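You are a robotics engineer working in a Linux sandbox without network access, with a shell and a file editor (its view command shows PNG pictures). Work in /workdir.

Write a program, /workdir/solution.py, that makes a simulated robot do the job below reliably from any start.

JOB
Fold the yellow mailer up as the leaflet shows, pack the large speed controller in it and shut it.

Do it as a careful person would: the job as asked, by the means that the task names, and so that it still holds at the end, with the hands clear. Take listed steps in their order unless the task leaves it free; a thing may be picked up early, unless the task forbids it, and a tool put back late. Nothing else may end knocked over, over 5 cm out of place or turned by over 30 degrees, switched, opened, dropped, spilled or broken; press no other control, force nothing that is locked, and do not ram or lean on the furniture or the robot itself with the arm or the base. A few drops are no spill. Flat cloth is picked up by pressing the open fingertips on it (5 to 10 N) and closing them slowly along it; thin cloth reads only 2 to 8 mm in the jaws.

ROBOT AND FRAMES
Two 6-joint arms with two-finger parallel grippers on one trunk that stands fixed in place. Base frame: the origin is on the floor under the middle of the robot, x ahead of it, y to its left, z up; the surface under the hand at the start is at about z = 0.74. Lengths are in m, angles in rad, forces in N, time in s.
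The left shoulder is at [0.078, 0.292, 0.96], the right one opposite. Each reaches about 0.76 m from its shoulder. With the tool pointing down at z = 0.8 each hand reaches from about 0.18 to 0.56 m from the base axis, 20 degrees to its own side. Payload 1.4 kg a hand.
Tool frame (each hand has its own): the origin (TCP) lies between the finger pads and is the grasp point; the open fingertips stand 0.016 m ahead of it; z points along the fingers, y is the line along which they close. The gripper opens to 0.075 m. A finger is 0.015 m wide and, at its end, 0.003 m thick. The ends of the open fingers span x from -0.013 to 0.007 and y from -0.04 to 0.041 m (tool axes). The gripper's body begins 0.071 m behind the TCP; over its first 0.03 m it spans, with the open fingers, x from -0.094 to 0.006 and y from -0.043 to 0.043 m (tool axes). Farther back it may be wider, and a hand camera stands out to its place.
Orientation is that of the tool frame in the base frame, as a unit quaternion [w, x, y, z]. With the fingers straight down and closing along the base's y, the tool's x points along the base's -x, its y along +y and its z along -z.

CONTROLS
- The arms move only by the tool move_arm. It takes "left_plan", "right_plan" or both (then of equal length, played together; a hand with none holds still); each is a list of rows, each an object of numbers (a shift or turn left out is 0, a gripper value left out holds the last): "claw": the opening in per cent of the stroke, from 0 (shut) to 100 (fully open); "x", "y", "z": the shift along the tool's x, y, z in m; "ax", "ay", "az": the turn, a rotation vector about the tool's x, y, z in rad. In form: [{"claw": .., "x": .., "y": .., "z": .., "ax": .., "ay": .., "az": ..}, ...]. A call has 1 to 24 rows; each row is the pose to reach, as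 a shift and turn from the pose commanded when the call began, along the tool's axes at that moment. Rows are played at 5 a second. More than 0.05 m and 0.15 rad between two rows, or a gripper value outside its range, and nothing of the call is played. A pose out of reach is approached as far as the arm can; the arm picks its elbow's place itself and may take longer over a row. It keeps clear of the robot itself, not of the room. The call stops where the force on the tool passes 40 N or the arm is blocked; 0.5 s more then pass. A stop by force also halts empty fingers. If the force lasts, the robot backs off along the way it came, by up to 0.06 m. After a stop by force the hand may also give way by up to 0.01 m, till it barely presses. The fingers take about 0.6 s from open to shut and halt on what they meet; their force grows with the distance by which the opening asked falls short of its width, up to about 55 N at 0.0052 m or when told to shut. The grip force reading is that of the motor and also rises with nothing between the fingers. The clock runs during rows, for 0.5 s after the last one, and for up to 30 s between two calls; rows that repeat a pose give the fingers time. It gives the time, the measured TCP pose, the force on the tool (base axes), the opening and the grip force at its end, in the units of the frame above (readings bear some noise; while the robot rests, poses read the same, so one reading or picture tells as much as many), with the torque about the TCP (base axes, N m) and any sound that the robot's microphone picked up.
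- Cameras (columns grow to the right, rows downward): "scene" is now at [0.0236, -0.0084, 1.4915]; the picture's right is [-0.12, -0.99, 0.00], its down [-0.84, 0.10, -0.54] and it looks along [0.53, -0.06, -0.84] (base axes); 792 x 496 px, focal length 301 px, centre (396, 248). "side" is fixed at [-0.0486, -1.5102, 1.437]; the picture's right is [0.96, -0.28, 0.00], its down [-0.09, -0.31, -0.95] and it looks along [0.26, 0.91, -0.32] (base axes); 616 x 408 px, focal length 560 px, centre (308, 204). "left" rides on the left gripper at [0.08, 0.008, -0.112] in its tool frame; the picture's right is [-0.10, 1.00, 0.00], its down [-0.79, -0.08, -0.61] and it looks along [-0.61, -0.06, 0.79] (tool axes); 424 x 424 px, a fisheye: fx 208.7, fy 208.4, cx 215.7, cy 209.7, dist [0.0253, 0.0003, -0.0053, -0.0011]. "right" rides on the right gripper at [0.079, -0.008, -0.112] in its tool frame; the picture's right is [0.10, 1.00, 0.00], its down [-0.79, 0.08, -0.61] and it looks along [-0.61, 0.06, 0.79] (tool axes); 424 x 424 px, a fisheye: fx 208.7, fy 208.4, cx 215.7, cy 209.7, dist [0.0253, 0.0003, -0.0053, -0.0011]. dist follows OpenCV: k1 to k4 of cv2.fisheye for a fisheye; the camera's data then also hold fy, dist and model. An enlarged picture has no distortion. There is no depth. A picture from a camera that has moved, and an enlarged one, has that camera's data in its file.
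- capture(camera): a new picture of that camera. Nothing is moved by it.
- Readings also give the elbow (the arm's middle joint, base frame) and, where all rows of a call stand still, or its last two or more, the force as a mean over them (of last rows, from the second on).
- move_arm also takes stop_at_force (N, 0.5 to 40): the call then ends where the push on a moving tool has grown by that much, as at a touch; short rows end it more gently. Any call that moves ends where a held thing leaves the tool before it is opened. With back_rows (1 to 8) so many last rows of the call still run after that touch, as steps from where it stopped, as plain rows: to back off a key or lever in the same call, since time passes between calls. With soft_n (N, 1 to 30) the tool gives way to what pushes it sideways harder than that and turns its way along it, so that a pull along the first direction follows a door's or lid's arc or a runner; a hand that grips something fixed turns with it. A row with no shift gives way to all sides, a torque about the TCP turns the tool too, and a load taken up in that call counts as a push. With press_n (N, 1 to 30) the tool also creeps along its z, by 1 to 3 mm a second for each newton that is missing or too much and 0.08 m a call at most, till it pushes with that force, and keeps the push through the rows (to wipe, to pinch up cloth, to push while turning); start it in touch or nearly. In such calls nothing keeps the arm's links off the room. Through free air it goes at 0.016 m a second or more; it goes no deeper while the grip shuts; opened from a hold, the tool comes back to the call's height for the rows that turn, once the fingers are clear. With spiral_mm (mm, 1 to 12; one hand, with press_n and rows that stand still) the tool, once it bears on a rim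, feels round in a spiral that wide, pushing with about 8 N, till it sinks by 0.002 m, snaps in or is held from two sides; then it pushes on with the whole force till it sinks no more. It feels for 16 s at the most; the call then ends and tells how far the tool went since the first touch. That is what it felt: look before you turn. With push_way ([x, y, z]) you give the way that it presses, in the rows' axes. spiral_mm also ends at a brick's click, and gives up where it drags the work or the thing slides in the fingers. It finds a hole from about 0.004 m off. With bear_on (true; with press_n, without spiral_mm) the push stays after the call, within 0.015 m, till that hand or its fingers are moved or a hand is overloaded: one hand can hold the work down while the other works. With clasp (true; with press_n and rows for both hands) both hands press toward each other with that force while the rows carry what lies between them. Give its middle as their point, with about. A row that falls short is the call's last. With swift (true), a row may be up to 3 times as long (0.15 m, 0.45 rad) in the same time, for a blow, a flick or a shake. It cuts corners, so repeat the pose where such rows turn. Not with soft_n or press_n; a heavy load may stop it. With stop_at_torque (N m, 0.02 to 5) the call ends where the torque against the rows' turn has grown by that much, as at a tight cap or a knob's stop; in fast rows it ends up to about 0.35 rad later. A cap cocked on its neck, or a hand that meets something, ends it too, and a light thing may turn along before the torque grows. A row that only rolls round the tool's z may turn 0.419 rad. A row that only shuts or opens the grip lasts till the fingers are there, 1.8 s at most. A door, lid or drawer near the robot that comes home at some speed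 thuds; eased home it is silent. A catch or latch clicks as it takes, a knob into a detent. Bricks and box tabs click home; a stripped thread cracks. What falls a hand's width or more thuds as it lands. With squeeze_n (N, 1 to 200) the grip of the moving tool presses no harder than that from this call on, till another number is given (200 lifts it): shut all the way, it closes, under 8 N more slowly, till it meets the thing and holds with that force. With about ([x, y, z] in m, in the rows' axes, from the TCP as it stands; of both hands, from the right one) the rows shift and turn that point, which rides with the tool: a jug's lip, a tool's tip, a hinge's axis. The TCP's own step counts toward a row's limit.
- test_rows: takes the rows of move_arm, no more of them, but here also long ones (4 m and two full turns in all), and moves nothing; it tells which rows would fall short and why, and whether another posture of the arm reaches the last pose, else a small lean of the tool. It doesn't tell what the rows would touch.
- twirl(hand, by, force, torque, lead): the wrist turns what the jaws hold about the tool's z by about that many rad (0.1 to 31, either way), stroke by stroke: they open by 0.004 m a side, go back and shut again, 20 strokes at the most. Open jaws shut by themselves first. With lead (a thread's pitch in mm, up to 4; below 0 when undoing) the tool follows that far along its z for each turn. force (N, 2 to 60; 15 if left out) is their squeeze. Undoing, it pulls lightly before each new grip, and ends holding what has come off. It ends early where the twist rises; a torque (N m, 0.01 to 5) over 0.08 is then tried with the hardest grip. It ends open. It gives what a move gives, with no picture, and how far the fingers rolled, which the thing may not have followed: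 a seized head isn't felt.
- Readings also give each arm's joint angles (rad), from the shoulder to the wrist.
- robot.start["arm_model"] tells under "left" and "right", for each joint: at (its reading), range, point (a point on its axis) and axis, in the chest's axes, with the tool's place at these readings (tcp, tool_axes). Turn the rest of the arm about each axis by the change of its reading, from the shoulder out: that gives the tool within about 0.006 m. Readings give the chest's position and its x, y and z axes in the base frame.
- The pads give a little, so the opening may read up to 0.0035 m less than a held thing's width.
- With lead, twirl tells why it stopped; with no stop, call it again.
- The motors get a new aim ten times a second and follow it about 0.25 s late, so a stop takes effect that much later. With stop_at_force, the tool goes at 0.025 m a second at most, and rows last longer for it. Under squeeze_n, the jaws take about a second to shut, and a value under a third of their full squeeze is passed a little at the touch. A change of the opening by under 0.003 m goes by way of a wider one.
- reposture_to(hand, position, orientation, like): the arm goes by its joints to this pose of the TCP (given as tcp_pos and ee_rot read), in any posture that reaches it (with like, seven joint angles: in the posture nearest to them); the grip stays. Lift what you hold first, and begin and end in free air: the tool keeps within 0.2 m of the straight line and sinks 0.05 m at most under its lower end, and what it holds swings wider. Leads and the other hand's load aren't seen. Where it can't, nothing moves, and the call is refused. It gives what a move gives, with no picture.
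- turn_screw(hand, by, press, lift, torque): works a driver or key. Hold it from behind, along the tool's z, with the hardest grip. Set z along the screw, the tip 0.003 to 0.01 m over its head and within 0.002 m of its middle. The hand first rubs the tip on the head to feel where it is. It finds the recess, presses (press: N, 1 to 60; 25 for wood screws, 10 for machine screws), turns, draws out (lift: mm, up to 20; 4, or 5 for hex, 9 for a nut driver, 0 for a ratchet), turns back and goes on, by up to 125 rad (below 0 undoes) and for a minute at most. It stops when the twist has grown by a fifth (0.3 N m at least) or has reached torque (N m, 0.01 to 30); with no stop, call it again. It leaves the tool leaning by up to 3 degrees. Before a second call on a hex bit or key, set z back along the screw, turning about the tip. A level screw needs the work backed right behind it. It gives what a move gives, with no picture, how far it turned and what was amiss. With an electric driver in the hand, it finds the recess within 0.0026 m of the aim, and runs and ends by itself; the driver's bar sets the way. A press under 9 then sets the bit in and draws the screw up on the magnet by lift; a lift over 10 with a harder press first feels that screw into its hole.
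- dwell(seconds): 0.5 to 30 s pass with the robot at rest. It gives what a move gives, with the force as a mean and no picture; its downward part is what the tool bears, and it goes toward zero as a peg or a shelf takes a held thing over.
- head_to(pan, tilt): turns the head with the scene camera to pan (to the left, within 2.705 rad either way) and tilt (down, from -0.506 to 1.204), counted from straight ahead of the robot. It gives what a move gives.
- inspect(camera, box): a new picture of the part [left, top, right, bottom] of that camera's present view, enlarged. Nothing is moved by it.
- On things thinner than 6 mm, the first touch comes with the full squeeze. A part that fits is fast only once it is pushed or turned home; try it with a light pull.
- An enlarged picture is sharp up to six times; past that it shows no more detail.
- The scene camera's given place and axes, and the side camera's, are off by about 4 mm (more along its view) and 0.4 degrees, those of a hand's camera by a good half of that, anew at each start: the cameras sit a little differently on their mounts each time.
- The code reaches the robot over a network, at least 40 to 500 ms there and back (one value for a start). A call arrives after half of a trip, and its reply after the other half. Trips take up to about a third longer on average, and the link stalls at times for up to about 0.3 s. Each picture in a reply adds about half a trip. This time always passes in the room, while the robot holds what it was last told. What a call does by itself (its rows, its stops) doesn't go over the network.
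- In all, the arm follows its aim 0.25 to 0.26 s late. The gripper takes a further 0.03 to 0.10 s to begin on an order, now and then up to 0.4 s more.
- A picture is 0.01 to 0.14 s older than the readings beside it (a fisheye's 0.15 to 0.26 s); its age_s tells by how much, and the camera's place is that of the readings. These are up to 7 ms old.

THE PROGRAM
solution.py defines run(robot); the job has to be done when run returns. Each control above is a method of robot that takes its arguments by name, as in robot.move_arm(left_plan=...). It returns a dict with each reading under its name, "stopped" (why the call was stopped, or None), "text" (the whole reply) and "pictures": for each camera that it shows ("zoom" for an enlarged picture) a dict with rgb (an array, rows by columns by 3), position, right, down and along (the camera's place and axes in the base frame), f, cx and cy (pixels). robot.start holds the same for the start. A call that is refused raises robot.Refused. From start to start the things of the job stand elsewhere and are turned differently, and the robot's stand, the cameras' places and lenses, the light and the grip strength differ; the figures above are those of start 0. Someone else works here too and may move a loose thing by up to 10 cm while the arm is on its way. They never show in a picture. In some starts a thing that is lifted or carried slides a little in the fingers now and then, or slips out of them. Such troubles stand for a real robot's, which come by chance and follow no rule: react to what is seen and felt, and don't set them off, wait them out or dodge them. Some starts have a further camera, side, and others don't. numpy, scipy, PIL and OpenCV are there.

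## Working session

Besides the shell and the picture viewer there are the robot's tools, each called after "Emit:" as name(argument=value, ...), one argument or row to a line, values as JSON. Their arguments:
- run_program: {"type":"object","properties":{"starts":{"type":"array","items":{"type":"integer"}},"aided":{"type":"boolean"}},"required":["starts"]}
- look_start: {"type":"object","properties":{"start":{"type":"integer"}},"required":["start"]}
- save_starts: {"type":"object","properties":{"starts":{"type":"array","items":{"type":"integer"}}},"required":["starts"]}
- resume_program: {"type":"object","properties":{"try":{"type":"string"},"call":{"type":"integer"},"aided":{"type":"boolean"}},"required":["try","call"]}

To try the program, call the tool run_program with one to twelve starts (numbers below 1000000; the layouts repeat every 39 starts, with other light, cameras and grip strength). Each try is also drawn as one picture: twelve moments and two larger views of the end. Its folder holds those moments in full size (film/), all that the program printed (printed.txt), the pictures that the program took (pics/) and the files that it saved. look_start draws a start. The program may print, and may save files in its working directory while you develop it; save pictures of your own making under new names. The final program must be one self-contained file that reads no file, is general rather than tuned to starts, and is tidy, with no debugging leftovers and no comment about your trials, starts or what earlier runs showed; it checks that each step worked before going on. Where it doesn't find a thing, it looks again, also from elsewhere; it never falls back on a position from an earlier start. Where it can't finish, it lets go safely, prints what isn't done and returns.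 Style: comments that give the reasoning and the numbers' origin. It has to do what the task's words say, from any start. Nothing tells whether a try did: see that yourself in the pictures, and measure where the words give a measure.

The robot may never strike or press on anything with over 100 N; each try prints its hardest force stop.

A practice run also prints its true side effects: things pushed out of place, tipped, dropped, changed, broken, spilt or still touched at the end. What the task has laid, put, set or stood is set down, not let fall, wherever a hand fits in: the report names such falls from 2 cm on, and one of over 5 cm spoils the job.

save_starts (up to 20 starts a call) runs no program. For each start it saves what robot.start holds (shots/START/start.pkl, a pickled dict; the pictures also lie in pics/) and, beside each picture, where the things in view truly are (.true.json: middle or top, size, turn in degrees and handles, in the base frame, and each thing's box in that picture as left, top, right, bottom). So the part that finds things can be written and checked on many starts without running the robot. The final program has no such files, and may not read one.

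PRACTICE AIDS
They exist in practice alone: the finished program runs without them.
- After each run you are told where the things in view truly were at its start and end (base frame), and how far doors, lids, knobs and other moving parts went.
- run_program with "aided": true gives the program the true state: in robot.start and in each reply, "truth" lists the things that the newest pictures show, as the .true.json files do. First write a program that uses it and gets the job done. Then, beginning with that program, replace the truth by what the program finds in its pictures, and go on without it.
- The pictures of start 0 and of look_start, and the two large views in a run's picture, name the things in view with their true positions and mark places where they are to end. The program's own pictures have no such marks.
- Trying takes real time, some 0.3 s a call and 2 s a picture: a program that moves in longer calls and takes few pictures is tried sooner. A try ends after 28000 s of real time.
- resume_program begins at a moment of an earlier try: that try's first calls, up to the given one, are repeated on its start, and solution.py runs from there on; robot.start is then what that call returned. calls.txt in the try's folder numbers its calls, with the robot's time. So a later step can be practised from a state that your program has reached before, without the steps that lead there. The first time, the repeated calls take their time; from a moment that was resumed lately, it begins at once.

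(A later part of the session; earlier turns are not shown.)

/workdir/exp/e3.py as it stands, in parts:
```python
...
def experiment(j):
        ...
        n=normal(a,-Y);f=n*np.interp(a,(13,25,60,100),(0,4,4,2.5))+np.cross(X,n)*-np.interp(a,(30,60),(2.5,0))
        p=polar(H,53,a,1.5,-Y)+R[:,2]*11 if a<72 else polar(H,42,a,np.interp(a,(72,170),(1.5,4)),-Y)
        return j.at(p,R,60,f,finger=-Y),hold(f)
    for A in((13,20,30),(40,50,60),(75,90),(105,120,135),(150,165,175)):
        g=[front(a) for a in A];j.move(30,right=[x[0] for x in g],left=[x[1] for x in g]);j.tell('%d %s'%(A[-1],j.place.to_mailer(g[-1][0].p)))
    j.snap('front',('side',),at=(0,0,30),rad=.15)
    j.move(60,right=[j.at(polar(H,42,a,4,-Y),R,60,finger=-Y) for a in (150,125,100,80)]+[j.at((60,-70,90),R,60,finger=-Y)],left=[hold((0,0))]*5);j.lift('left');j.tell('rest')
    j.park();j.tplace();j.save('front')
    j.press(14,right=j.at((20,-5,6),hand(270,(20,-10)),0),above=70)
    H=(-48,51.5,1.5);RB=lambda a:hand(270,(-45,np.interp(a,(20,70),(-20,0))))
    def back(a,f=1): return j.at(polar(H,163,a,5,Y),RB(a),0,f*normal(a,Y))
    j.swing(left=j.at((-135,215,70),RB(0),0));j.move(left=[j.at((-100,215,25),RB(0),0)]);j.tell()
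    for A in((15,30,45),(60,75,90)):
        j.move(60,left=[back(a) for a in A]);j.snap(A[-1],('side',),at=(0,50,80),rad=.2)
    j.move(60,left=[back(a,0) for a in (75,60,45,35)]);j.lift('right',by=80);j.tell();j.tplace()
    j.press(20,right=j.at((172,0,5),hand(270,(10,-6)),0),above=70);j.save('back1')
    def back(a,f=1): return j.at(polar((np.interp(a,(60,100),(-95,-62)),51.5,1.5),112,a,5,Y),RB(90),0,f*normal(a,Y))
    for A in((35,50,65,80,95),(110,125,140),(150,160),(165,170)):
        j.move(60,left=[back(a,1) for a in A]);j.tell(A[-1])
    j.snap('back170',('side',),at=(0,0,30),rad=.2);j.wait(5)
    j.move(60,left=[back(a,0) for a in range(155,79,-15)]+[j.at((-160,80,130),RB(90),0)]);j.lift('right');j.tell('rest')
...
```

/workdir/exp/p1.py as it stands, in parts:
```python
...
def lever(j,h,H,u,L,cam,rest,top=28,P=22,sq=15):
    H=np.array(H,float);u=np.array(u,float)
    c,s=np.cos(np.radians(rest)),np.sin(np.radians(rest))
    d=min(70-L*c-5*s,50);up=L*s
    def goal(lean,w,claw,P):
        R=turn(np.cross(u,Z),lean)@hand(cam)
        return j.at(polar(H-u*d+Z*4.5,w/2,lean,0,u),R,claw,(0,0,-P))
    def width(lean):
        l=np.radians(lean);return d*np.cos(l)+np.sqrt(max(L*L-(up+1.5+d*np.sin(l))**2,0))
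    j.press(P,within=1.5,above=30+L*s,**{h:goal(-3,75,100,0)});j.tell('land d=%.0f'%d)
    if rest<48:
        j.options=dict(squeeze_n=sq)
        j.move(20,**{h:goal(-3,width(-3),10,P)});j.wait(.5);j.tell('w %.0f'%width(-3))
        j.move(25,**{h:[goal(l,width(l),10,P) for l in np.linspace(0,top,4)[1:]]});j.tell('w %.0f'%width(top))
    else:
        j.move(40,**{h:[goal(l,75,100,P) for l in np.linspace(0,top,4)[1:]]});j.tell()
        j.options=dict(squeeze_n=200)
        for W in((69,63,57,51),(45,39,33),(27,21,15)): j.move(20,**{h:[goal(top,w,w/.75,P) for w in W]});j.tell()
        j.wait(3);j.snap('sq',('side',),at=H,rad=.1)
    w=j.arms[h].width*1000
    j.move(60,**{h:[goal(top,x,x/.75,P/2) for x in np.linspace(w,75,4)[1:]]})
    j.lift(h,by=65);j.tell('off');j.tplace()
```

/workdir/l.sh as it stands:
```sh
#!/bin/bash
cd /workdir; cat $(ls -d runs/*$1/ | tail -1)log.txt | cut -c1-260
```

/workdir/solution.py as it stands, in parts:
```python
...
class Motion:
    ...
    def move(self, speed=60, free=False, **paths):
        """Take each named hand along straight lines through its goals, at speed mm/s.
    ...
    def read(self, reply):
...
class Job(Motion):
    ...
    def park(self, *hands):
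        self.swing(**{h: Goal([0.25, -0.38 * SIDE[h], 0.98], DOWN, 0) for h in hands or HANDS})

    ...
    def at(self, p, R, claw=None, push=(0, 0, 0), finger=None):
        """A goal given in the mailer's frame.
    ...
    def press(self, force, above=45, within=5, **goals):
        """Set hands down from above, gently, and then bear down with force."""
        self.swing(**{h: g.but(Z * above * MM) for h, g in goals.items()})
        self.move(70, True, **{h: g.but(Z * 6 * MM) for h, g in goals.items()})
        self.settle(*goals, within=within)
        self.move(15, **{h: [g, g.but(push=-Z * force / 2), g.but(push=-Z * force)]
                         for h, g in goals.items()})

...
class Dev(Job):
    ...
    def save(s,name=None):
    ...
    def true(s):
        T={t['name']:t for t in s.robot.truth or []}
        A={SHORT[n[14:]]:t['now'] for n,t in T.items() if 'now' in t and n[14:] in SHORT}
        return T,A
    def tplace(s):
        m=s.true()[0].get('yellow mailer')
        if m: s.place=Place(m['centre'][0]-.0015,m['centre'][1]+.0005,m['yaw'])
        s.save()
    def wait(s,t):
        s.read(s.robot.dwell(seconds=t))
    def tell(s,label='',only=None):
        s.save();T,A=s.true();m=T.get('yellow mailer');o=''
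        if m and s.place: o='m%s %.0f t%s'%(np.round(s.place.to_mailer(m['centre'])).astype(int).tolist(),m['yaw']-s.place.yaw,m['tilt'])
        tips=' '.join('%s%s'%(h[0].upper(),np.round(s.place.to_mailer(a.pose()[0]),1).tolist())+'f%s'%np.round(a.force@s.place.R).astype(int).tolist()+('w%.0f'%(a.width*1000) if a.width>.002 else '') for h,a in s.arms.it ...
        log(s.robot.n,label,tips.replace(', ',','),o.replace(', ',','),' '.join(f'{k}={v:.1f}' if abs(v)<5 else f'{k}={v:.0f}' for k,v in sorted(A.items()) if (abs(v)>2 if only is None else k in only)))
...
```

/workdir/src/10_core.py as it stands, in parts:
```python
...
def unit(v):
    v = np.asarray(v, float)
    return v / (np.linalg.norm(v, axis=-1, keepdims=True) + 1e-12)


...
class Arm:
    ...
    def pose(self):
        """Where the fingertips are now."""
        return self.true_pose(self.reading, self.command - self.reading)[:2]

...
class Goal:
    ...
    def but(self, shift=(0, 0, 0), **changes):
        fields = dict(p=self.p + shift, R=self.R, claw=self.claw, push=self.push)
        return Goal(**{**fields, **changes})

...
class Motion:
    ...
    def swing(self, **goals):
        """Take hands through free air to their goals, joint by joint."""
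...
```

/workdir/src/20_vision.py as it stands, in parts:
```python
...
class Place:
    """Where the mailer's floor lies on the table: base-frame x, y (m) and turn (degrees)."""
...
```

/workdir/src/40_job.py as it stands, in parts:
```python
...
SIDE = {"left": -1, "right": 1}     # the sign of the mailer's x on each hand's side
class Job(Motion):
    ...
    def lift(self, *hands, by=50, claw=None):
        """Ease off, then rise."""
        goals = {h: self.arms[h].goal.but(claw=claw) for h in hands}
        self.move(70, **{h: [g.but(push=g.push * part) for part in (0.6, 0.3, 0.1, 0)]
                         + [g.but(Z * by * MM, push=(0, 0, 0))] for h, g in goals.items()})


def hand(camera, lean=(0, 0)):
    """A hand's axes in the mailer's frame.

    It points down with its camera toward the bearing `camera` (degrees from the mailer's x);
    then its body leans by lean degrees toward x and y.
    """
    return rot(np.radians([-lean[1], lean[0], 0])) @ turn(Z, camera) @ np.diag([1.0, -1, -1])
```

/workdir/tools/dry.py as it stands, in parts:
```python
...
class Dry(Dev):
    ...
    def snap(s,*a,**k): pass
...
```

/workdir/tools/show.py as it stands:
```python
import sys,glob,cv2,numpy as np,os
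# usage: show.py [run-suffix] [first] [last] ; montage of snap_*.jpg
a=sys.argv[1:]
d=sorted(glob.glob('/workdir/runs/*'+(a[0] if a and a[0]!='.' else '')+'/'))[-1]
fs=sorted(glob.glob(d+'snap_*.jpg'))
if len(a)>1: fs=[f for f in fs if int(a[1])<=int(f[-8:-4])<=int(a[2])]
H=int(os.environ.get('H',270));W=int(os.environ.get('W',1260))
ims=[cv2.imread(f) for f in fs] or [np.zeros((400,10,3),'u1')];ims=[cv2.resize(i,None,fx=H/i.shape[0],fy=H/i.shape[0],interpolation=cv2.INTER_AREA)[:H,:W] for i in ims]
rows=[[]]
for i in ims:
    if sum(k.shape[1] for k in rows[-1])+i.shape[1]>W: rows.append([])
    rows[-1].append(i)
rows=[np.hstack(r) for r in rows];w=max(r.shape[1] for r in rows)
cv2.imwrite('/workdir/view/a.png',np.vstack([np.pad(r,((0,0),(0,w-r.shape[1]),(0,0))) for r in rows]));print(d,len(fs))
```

```bash
cd /workdir; ./l.sh | sed -E 's/ [lr]I=7//g' | tail -n +13; python3 tools/show.py
```

```text
79 land d=17 L[-52.1,-73.6,2.8]f[0,2,21]w74 m[0,2,2] 0 t0 B=5 lI=6
81 w 70 L[-53.2,-73.6,2.8]f[2,-4,23]w66 m[1,0,1] 0 t0 B=5 lI=6
82 w 67 L[-54.8,-63.9,17.0]f[-1,-4,21]w48 m[1,1,1] 0 t0 B=5 F=15 lI=6
84 off L[-52.6,-68.3,87.0]f[0,0,-2]w75 m[1,1,1] 0 t0 B=5 F=15 lI=6
88 land d=18 L[-52.0,-71.5,3.1]f[0,2,20]w75 m[0,2,1] 0 t0 B=5 F=15 lI=6
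90 w 69 L[-52.4,-70.4,2.7]f[1,-3,20]w67 m[-1,0,1] 0 t0 B=5 F=15 lI=6
91 w 63 L[-54.9,-62.3,20.2]f[-1,-5,22]w59 m[-1,0,1] 0 t0 B=5 F=58 lI=6
93 off L[-53.0,-67.5,87.6]f[-1,0,-4]w75 m[0,1,2] 0 t0 B=5 F=26 lI=6
96 land d=20 L[-52.5,-69.5,3.4]f[1,2,20]w74 m[0,2,2] 0 t0 B=5 F=26 lI=6
98 w 68 L[-53.1,-67.1,3.1]f[2,-2,19]w58 m[0,-2,1] 1 t0 B=6 F=35 lI=6
99 w 57 L[-54.6,-45.9,8.0]f[0,-3,21]w11 m[1,0,1] 0 t0 B=6 F=118 lI=6
101 off L[-51.2,-64.3,89.1]f[0,0,-3]w75 m[0,4,2] -1 t1 B=6 F=58 lI=6
105 land d=37 L[-52.9,-51.9,3.2]f[0,1,14]w75 m[0,2,2] 0 t1 B=6 F=58 lI=6
106  L[-54.7,-46.1,23.8]f[0,-4,16]w74 m[0,2,1] 0 t0 B=6 F=68 lI=6
  !! 107 ['stopped in row 6 (left hand): the force on the tool passed its limit at 40 N (the readings are from after the ']
EXC [('experiment', 811), ('lever', 798), ('move', 254), ('follow', 753), ('follow', 299), ('play', 330)] Failed('stopped in row 6 (left hand): the force on the tool passed its limit at 40 N (the readings are from after the stop); the commanded pose is now the
/workdir/runs/032_start28/ 0
```

```bash
cd /workdir; python3 - <<'E'
s=open('exp/p1.py').read()
a=s.index("        j.move(40,**{h:[goal(l,75,100,P)");b=s.index("        j.wait(3)")
s=s[:a]+'''        j.options=dict(squeeze_n=200)
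        path=[(l,min(75,d*np.cos(np.radians(l))+L*np.cos(np.radians(a-l))+1.5)) for l,a in((0,60),(8,72),(16,85),(23,97),(30,110),(30,120))]
        path+=[(30,w) for w in np.linspace(path[-1][1],9,6)[1:]]
        for part in(path[:4],path[4:8],path[8:]): j.move(40,**{h:[goal(l,w,w/.75,P) for l,w in part]});j.tell()
'''+s[b:]
open('exp/p1.py','w').write(s)
s=open('exp/e3.py').read()
open('exp/e3b.py','w').write(s[s.index("    j.press(14,right=j.at((20,-5,6)"):])
E
cat exp/p1.py - exp/e3b.py <<'E' | ./b.sh
RESUME=(32,101)
def experiment(j):
    rest=58
    for i in range(2):
        lever(j,'left',(-55,-51.5,0),-Y,52.9,180,rest,top=30,P=16)
        rest=j.true()[1].get('F',0)
    j.park();j.tplace();j.save('front')
E
sed -i 's/j.at((-100,215,25),RB(0),0)/j.at((-85,215,12),RB(0),0)/; s/for A in((15,30,45),(60,75,90))/for A in((6,15,30,45),(60,75,90))/' solution.py
```

```text
(no output)
```

Emit:
resume_program(
  try="032_start28",
  call=101,
  aided=true,
)

```text
start 28: the program ran to its end; ended at 344 s after 52 calls; force stops 0; side effects: none; picture: runs/033_start28/film.png
truly, at the start (base frame, m): yellow mailer middle [0.406, 0.127, 0.741], turned -70.0 degrees; large speed controller middle [0.524, -0.156, 0.758], turned 98.0 degrees; yellow mailer inside top [0.41, 0.128, 0.743], turned -70.0 degrees; blue plug middle [0.372, -0.531, 0.746], turned -180.0 degrees; orange plug middle [0.317, -0.531, 0.746], turned -180.0 degrees; blue lead middle [0.375, -0.415, 0.743]; orange lead middle [0.32, -0.415, 0.743]; red plug middle [0.262, -0.529, 0.746], turned -180.0 degrees; red lead middle [0.265, -0.415, 0.743]; yellow mailer left front ear middle [0.299, 0.197, 0.741], turned to -0.0 degrees (shut 90.0, open 0.0); yellow mailer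 left outer wall middle [0.369, 0.23, 0.741], turned to -0.0 degrees (shut 90.0, open 0.0); yellow mailer front wall middle [0.333, 0.1, 0.741], turned to 0.0 degrees (shut 90.0, open 0.0); blue plug middle [0.372, -0.298, 0.746], turned 0.0 degrees; yellow mailer left wall top middle [0.359, 0.258, 0.741], turned to -0.0 degrees (shut 90.0, open 0.0); orange plug middle [0.317, -0.298, 0.746], turned 0.0 degrees; yellow mailer left inner wall middle [0.349, 0.285, 0.741], turned to -0.0 degrees (shut 90.0, open 0.0)
truly, at the end (base frame, m): yellow mailer middle [0.341, 0.075, 0.741], turned -89.0 degrees; large speed controller middle [0.524, -0.156, 0.758], turned 98.0 degrees; yellow mailer inside top [0.345, 0.075, 0.743], turned -89.0 degrees; red lead middle [0.265, -0.415, 0.743]; red plug middle [0.262, -0.301, 0.746], turned 0.0 degrees; orange lead middle [0.32, -0.415, 0.743]; orange plug middle [0.317, -0.298, 0.746], turned 0.0 degrees; blue lead middle [0.375, -0.415, 0.743]; blue plug middle [0.372, -0.298, 0.746], turned 0.0 degrees; red plug middle [0.262, -0.529, 0.746], turned -180.0 degrees; yellow mailer left lid wing middle [0.389, 0.167, 0.845], turned to 0.1 degrees (shut 90.0, open 0.0); yellow mailer left inner wall middle [0.338, 0.244, 0.745], turned to 6.5 degrees (shut 90.0, open 0.0); orange plug middle [0.317, -0.531, 0.746], turned -180.0 degrees; yellow mailer left front ear middle [0.282, 0.176, 0.766], turned to -0.6 degrees (shut 90.0, open 0.0); yellow mailer left wall top middle [0.338, 0.215, 0.742], turned to 0.6 degrees (shut 90.0, open 0.0); blue plug middle [0.372, -0.531, 0.746], turned -180.0 degrees
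truly, parts that move: yellow mailer left front ear turns from 90 (shut) to 0 (open) degrees: -0 at the start, -5.7 to 0.6 on the way, -0.6 at the end; yellow mailer left outer wall turns from 90 (shut) to 0 (open) degrees: -0 at the start, -0.2 to 0.7 on the way, 0.1 at the end; yellow mailer front wall turns from 90 (shut) to 0 (open) degrees: 0 at the start, 0 to 138.8 on the way, 79 at the end; yellow mailer left wall top turns from 90 (shut) to 0 (open) degrees: -0 at the start, -0 to 11.1 on the way, 0.6 at the end; yellow mailer left inner wall turns from 90 (shut) to 0 (open) degrees: -0 at the start, -0.2 to 24.9 on the way, 6.5 at the end; yellow mailer left back ear turns from 90 (shut) to 0 (open) degrees: 0.2 at the start, -17.1 to 11.7 on the way, -4.9 at the end; yellow mailer left lid wing turns from 90 (shut) to 0 (open) degrees: 0.1 at the start, 0.1 to 1.4 on the way, 0.1 at the end; yellow mailer back wall turns from 90 (shut) to 0 (open) degrees: 0 at the start, 0 to 144 on the way, 84.9 at the end
```

```bash
cd /workdir; ./l.sh | sed -E 's/ [lr]I=[67]//g' ; python3 tools/show.py
```

```text
106 land d=38 L[-53.6,-51.5,3.5]f[0,1,13]w75 m[0,2,2] 0 t1 B=6 F=58
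107  L[-54.9,-44.1,15.6]f[0,-6,16]w50 m[2,0,1] 1 t0 B=6 F=91
108  L[-54.1,-33.8,12.0]f[0,-6,16]w24 m[2,0,1] 0 t0 B=6 F=124
109  L[-55.9,-41.0,9.1]f[0,-7,15]w10 m[1,1,1] 0 t0 B=6 F=135
112 snap sq L[-55.9,-40.9,9.1]f[-1,-6,14]w10 m[1,1,1] 0 t0 B=6 F=135
114 off L[-52.7,-48.1,87.4]f[0,0,-2]w75 m[1,6,6] 0 t5 B=6 F=77
119 land d=50 L[-54.5,-40.6,2.9]f[0,2,14]w75 m[0,1,2] 0 t0 B=6 F=77
120  L[-55.2,-32.5,17.6]f[0,-4,17]w62 m[1,1,1] 0 t0 B=6 F=94
121  L[-54.1,-20.8,13.4]f[0,-6,16]w31 m[1,2,1] 0 t0 B=6 F=135 lfe=-2.1 rfe=-2.1
122  L[-55.8,-32.8,12.9]f[0,-5,14]w10 m[1,3,1] 0 t0 B=6 F=139 lfe=-5 rfe=-5
124 snap sq L[-55.9,-32.7,12.8]f[2,-4,16]w10 m[1,3,1] 0 t0 B=6 F=139 lfe=-6 rfe=-6
126 off L[-53.0,-34.8,88.1]f[0,0,-2]w75 m[2,9,6] -1 t5 B=6 F=82
CHECKPOINT front call 127 t 276.1
132  L[-83.9,211.9,8.1]f[-1,0,1] R[18.1,-8.1,7.0]f[-3,2,13] m[0,1,1] 0 t0 B=6 F=82 rI=9
134 snap 45 L[-61.7,173.7,109.6]f[0,-1,-4] R[19.8,-7.4,7.3]f[-2,1,14] m[2,2,1] -1 t0 B=37 F=82 lid=11 rI=9
136 snap 90 L[-63.5,81.5,151.4]f[-4,9,-2] R[20.7,-12.4,7.3]f[-1,0,15] m[3,-4,2] 2 t0 B=60 F=82 flap=-3.1 lid=28
138  L[-57.4,189.3,82.2]f[0,0,3] R[18.8,-3.5,86.2]f[0,0,-2] m[4,-5,1] 0 t0 B=26 F=82 lid=11
CHECKPOINT back1 call 141 t 313.5
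142 95 L[-66.6,50.1,115.5]f[-2,6,-1] R[172.0,-2.7,5.2]f[-2,0,21] m[3,-21,2] 7 t0 B=68 lid=21 rI=3.5 rT=-3.8
143 140 L[-61.4,-28.7,80.0]f[-2,3,1] R[172.0,-2.7,5.2]f[-2,1,21] m[3,-21,2] 7 t0 B=119 lid=19 rI=3.5 rT=-3.8
144 160 L[-60.3,-46.6,50.8]f[-2,1,6] R[172.0,-2.7,5.2]f[-3,2,19] m[3,-21,2] 7 t0 F=82 lbe=-4.0 lid=26 rI=3.5 rT=-3.7 rbe=-4.0
145 170 L[-53.4,-44.6,47.7]f[-3,1,11] R[172.0,-2.7,5.2]f[-2,1,20] m[3,-21,1] 7 t0 B=142 F=80 lbe=-10 lid=21 rI=3.4 rT=-3.7 rbe=-10
146 snap back170 L[-53.4,-44.6,47.7]f[-3,1,11] R[172.0,-2.7,5.2]f[-2,1,20] m[3,-21,1] 7 t0 B=142 F=80 lbe=-10 lid=21 rI=3.4 rT=-3.7 rbe=-10
150 rest L[-161.2,80.1,129.4]f[3,-6,0] R[172.0,-0.1,55.2]f[-1,0,-3] m[3,-21,1] 7 t0 B=85 F=79 lbe=-4.9 lid=12 rbe=-4.9
153 snap walls  m[3,-21,1] 7 t0
CHECKPOINT walls call 153 t 344.1
/workdir/runs/033_start28/ 6
```

View /workdir/view/a.png

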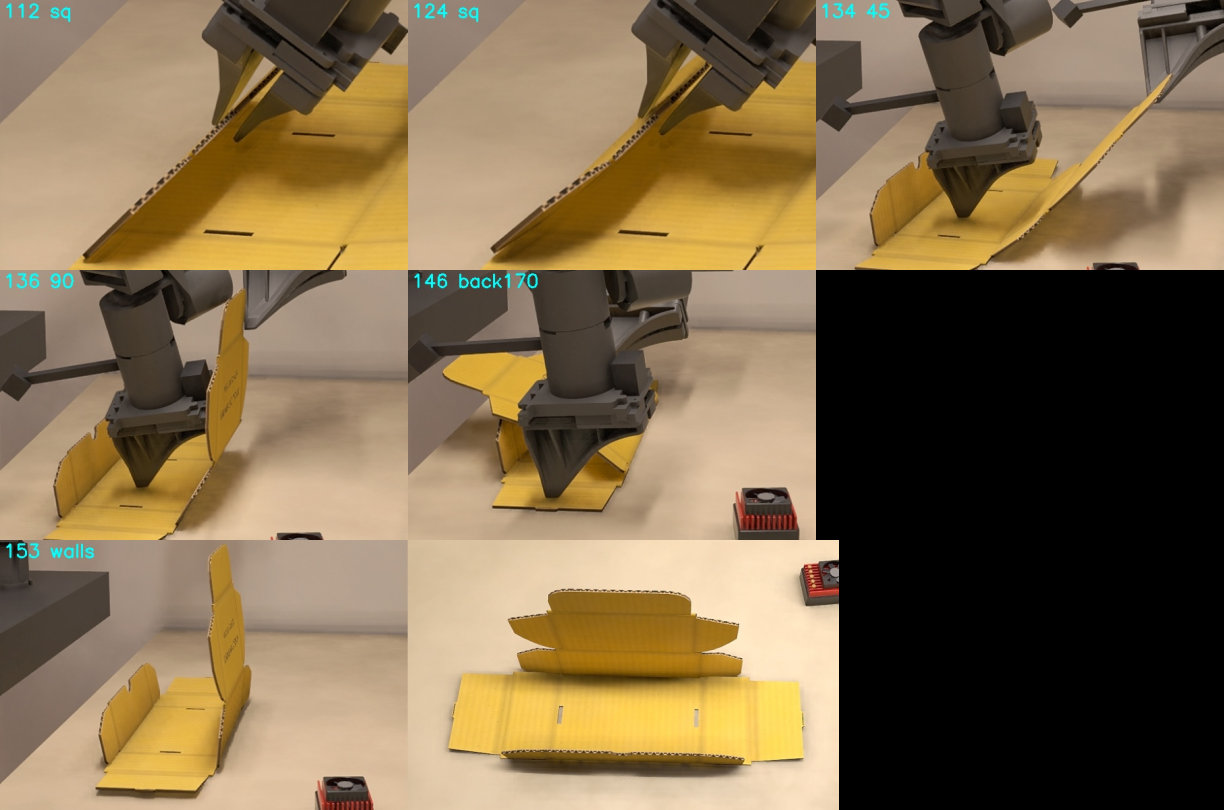

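```bash
cd /workdir; cat >> exp/p1.py <<'E'
OTHER=dict(left='right',right='left')
def holder(j,h,f=(0,0,0),P=16): return j.at((SIDE[h]*20,-12,6),hand(270,(SIDE[h]*20,-20)),0,(-f[0],-f[1],-P))
def drag(j,h,x,y):
    j.press(8,above=70,**{h:holder(j,h,P=0)})
    d=np.array([x-j.place.x,y-j.place.y,0]);g=j.arms[h].goal
    j.move(30,**{h:[g.but(d*.2,push=g.push+unit(d)*4),g.but(d,push=g.push+unit(d)*4)]});j.lift(h,by=70);j.tplace();j.tell('dragged')
def poke(j,h,hinge,sy,r,z,R,F,steps,off=6,snap=True):
    s=SIDE[h];o=OTHER[h]
    def g(e,k=1,r=r,off=off):
        c,n=np.cos(np.radians(e)),np.sin(np.radians(e))
        d=np.array([s*c,-sy*n,0]);out=np.array([s*n,sy*c,0]);f=-out*k*F*np.interp(e,(0,18,60,110),(0,1,1,.6))
        return j.at(np.array([s*hinge[0],hinge[1],z])+r*d+off*out,R(e),0,f),holder(j,o,f)
    def go(sp,G): j.move(sp,**{h:[x[0] for x in G],o:[x[1] for x in G]})
    j.move(80,True,**{h:[g(0,0,r+35,off+10)[0],g(0,0,r,off+10)[0]]});j.tell('ready')
    for E in steps:
        go(40,[g(e) for e in E]);j.tell('%d lag%s'%(E[-1],(j.arms[h].pose()[0]-j.arms[h].goal.p)@j.place.R*1000))
    if snap: j.snap('in',('side',) if s>0 else (h,),at=(80,0,40),rad=.11)
    j.wait(3)
    go(70,[g(e,0) for e in np.linspace(steps[-1][-1]-15,70,4)]+[g(60,0,r,40)]);j.tell('rest')
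E
cat exp/p1.py - <<'E' | ./b.sh
RESUME=(33,153)
def experiment(j):
    j.tplace()
    drag(j,'left',.385,.07)
    if j.robot.truth is None: j.place=Place(.385,.07,-89)
    j.press(16,above=70,left=holder(j,'left',P=0))
    R=lambda e:hand(270,(50,-15))
    j.swing(right=j.at((150,-70,70),R(0),0))
    ST=((0,15,30),(45,60),(75,90),(105,120),(135,150))
    poke(j,'right',(80,-53),-1,36,17,R,2.4,ST)
    poke(j,'right',(80,53),1,36,17,R,2.4,ST)
    j.lift('left','right',by=70);j.park();j.snap('ears',at=(0,0,60),rad=.17)
E
python3 tools/dry.py | cut -c1-140
```

```text
dry done
```

Emit:
resume_program(
  try="033_start28",
  call=153,
  aided=true,
)

```text
start 28: the program ran to its end; ended at 352 s after 3 calls; force stops 0; side effects: return box is still touched; picture: runs/034_start28/film.png
truly, at the start (base frame, m): yellow mailer middle [0.406, 0.127, 0.741], turned -70.0 degrees; large speed controller middle [0.524, -0.156, 0.758], turned 98.0 degrees; yellow mailer inside top [0.41, 0.128, 0.743], turned -70.0 degrees; blue plug middle [0.372, -0.531, 0.746], turned -180.0 degrees; orange plug middle [0.317, -0.531, 0.746], turned -180.0 degrees; blue lead middle [0.375, -0.415, 0.743]; orange lead middle [0.32, -0.415, 0.743]; red plug middle [0.262, -0.529, 0.746], turned -180.0 degrees; red lead middle [0.265, -0.415, 0.743]; yellow mailer left front ear middle [0.299, 0.197, 0.741], turned to -0.0 degrees (shut 90.0, open 0.0); yellow mailer left outer wall middle [0.369, 0.23, 0.741], turned to -0.0 degrees (shut 90.0, open 0.0); yellow mailer front wall middle [0.333, 0.1, 0.741], turned to 0.0 degrees (shut 90.0, open 0.0); blue plug middle [0.372, -0.298, 0.746], turned 0.0 degrees; yellow mailer left wall top middle [0.359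, 0.258, 0.741], turned to -0.0 degrees (shut 90.0, open 0.0); orange plug middle [0.317, -0.298, 0.746], turned 0.0 degrees; yellow mailer left inner wall middle [0.349, 0.285, 0.741], turned to -0.0 degrees (shut 90.0, open 0.0)
truly, at the end (base frame, m): yellow mailer middle [0.34, 0.04, 0.741], turned -95.0 degrees; large speed controller middle [0.524, -0.156, 0.758], turned 98.0 degrees; yellow mailer inside top [0.344, 0.04, 0.743], turned -95.0 degrees; yellow mailer left front ear middle [0.294, 0.147, 0.766], turned to -0.6 degrees (shut 90.0, open 0.0); yellow mailer left outer wall middle [0.351, 0.149, 0.742], turned to 0.0 degrees (shut 90.0, open 0.0); yellow mailer front wall middle [0.284, 0.045, 0.767], turned to 79.0 degrees (shut 90.0, open 0.0); yellow mailer left wall top middle [0.354, 0.179, 0.742], turned to 0.6 degrees (shut 90.0, open 0.0); yellow mailer left back ear middle [0.406, 0.136, 0.766], turned to -4.9 degrees (shut 90.0, open 0.0); yellow mailer back wall middle [0.394, 0.035, 0.768], turned to 83.8 degrees (shut 90.0, open 0.0); yellow mailer left inner wall middle [0.356, 0.208, 0.745], turned to 6.5 degrees (shut 90.0, open 0.0); yellow mailer left lid wing middle [0.401, 0.126, 0.845], turned to 0.1 degrees (shut 90.0, open 0.0); yellow mailer lid middle [0.393, 0.035, 0.844], turned to 11.6 degrees (shut 90.0, open 0.0); yellow mailer right front ear middle [0.274, -0.056, 0.766], turned to -0.6 degrees (shut 90.0, open 0.0); yellow mailer right outer wall middle [0.33, -0.07, 0.742], turned to 0.4 degrees (shut 90.0, open 0.0); yellow mailer right back ear middle [0.386, -0.067, 0.766], turned to -4.9 degrees (shut 90.0, open 0.0); yellow mailer tuck flap middle [0.386, 0.036, 0.916], turned to -0.1 degrees (shut 90.0,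 open 0.0)
truly, parts that move: yellow mailer left front ear turns from 90 (shut) to 0 (open) degrees: -0 at the start, -5.7 to 0.6 on the way, -0.6 at the end; yellow mailer left outer wall turns from 90 (shut) to 0 (open) degrees: -0 at the start, -0 to 0.7 on the way, 0 at the end; yellow mailer front wall turns from 90 (shut) to 0 (open) degrees: 0 at the start, 0 to 138.8 on the way, 79 at the end; yellow mailer left wall top turns from 90 (shut) to 0 (open) degrees: -0 at the start, -0 to 0.7 on the way, 0.6 at the end; yellow mailer left inner wall turns from 90 (shut) to 0 (open) degrees: -0 at the start, -0 to 6.5 on the way, 6.5 at the end; yellow mailer right front ear turns from 90 (shut) to 0 (open) degrees: 0.1 at the start, -5.7 to 0.1 on the way, -0.6 at the end; yellow mailer left back ear turns from 90 (shut) to 0 (open) degrees: -0.1 at the start, -17.1 to -0.1 on the way, -4.9 at the end; yellow mailer back wall turns from 90 (shut) to 0 (open) degrees: 5.7 at the start, 5.5 to 144 on the way, 83.8 at the end
```

```bash
cd /workdir; ./l.sh | sed -E 's/ [lr]I=[67]//g' ; python3 tools/show.py
```

```text
  !! 156 ["left hand out of reach, approached as far as the arm can: row 5 (row 5: the arm would meet the robot's body; s"]
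EXC [('experiment', 826), ('drag', 807), ('press', 651), ('move', 254), ('follow', 753), ('follow', 299), ('play', 330)] Failed('a hand fell short')
/workdir/runs/034_start28/ 0
```

View /workdir/view/a.png

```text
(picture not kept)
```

```bash
cd /workdir; ls; ls src exp dev tools; wc -l src/* exp/* dev/* tools/*.py; cat b.sh l.sh
```

```text
__pycache__
b.sh
dev
exp
l.sh
pics
runs
shots
solution.py
src
start0
tools
view
dev:
dev.py

exp:
base0.py
cal6.pkl
e1.py
e2.py
e3.py
e3b.py
keep.pkl
keepAB.pkl
keepout.py
keepout2.py
keepout3.py
kin.py
p1.py
vis0.py

src:
10_core.py
20_vision.py
30_mailer.py
40_job.py

tools:
cal6.py
cal6b.py
cal6c.py
dry.py
geom.py
lib.py
load6.py
montage.py
outline.py
reach.py
rect.py
show.py
tops.py
    340 src/10_core.py
    186 src/20_vision.py
     42 src/30_mailer.py
     99 src/40_job.py
     41 exp/base0.py
   6489 exp/cal6.pkl
     31 exp/e1.py
     41 exp/e2.py
     33 exp/e3.py
     14 exp/e3b.py
    114 exp/keep.pkl
    137 exp/keepAB.pkl
     27 exp/keepout.py
     15 exp/keepout2.py
     35 exp/keepout3.py
     30 exp/kin.py
     59 exp/p1.py
     48 exp/vis0.py
     96 dev/dev.py
     16 tools/cal6.py
     38 tools/cal6b.py
     29 tools/cal6c.py
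     48 tools/dry.py
     25 tools/geom.py
      5 tools/lib.py
     12 tools/load6.py
     15 tools/montage.py
     27 tools/outline.py
     16 tools/reach.py
     13 tools/rect.py
     14 tools/show.py
     12 tools/tops.py
   8147 total
#!/bin/bash
# build a development solution.py; the experiment comes on stdin
cd /workdir; cat src/*.py dev/dev.py - > solution.py; python3 -m py_compile solution.py
#!/bin/bash
cd /workdir; cat $(ls -d runs/*$1/ | tail -1)log.txt | cut -c1-260
```

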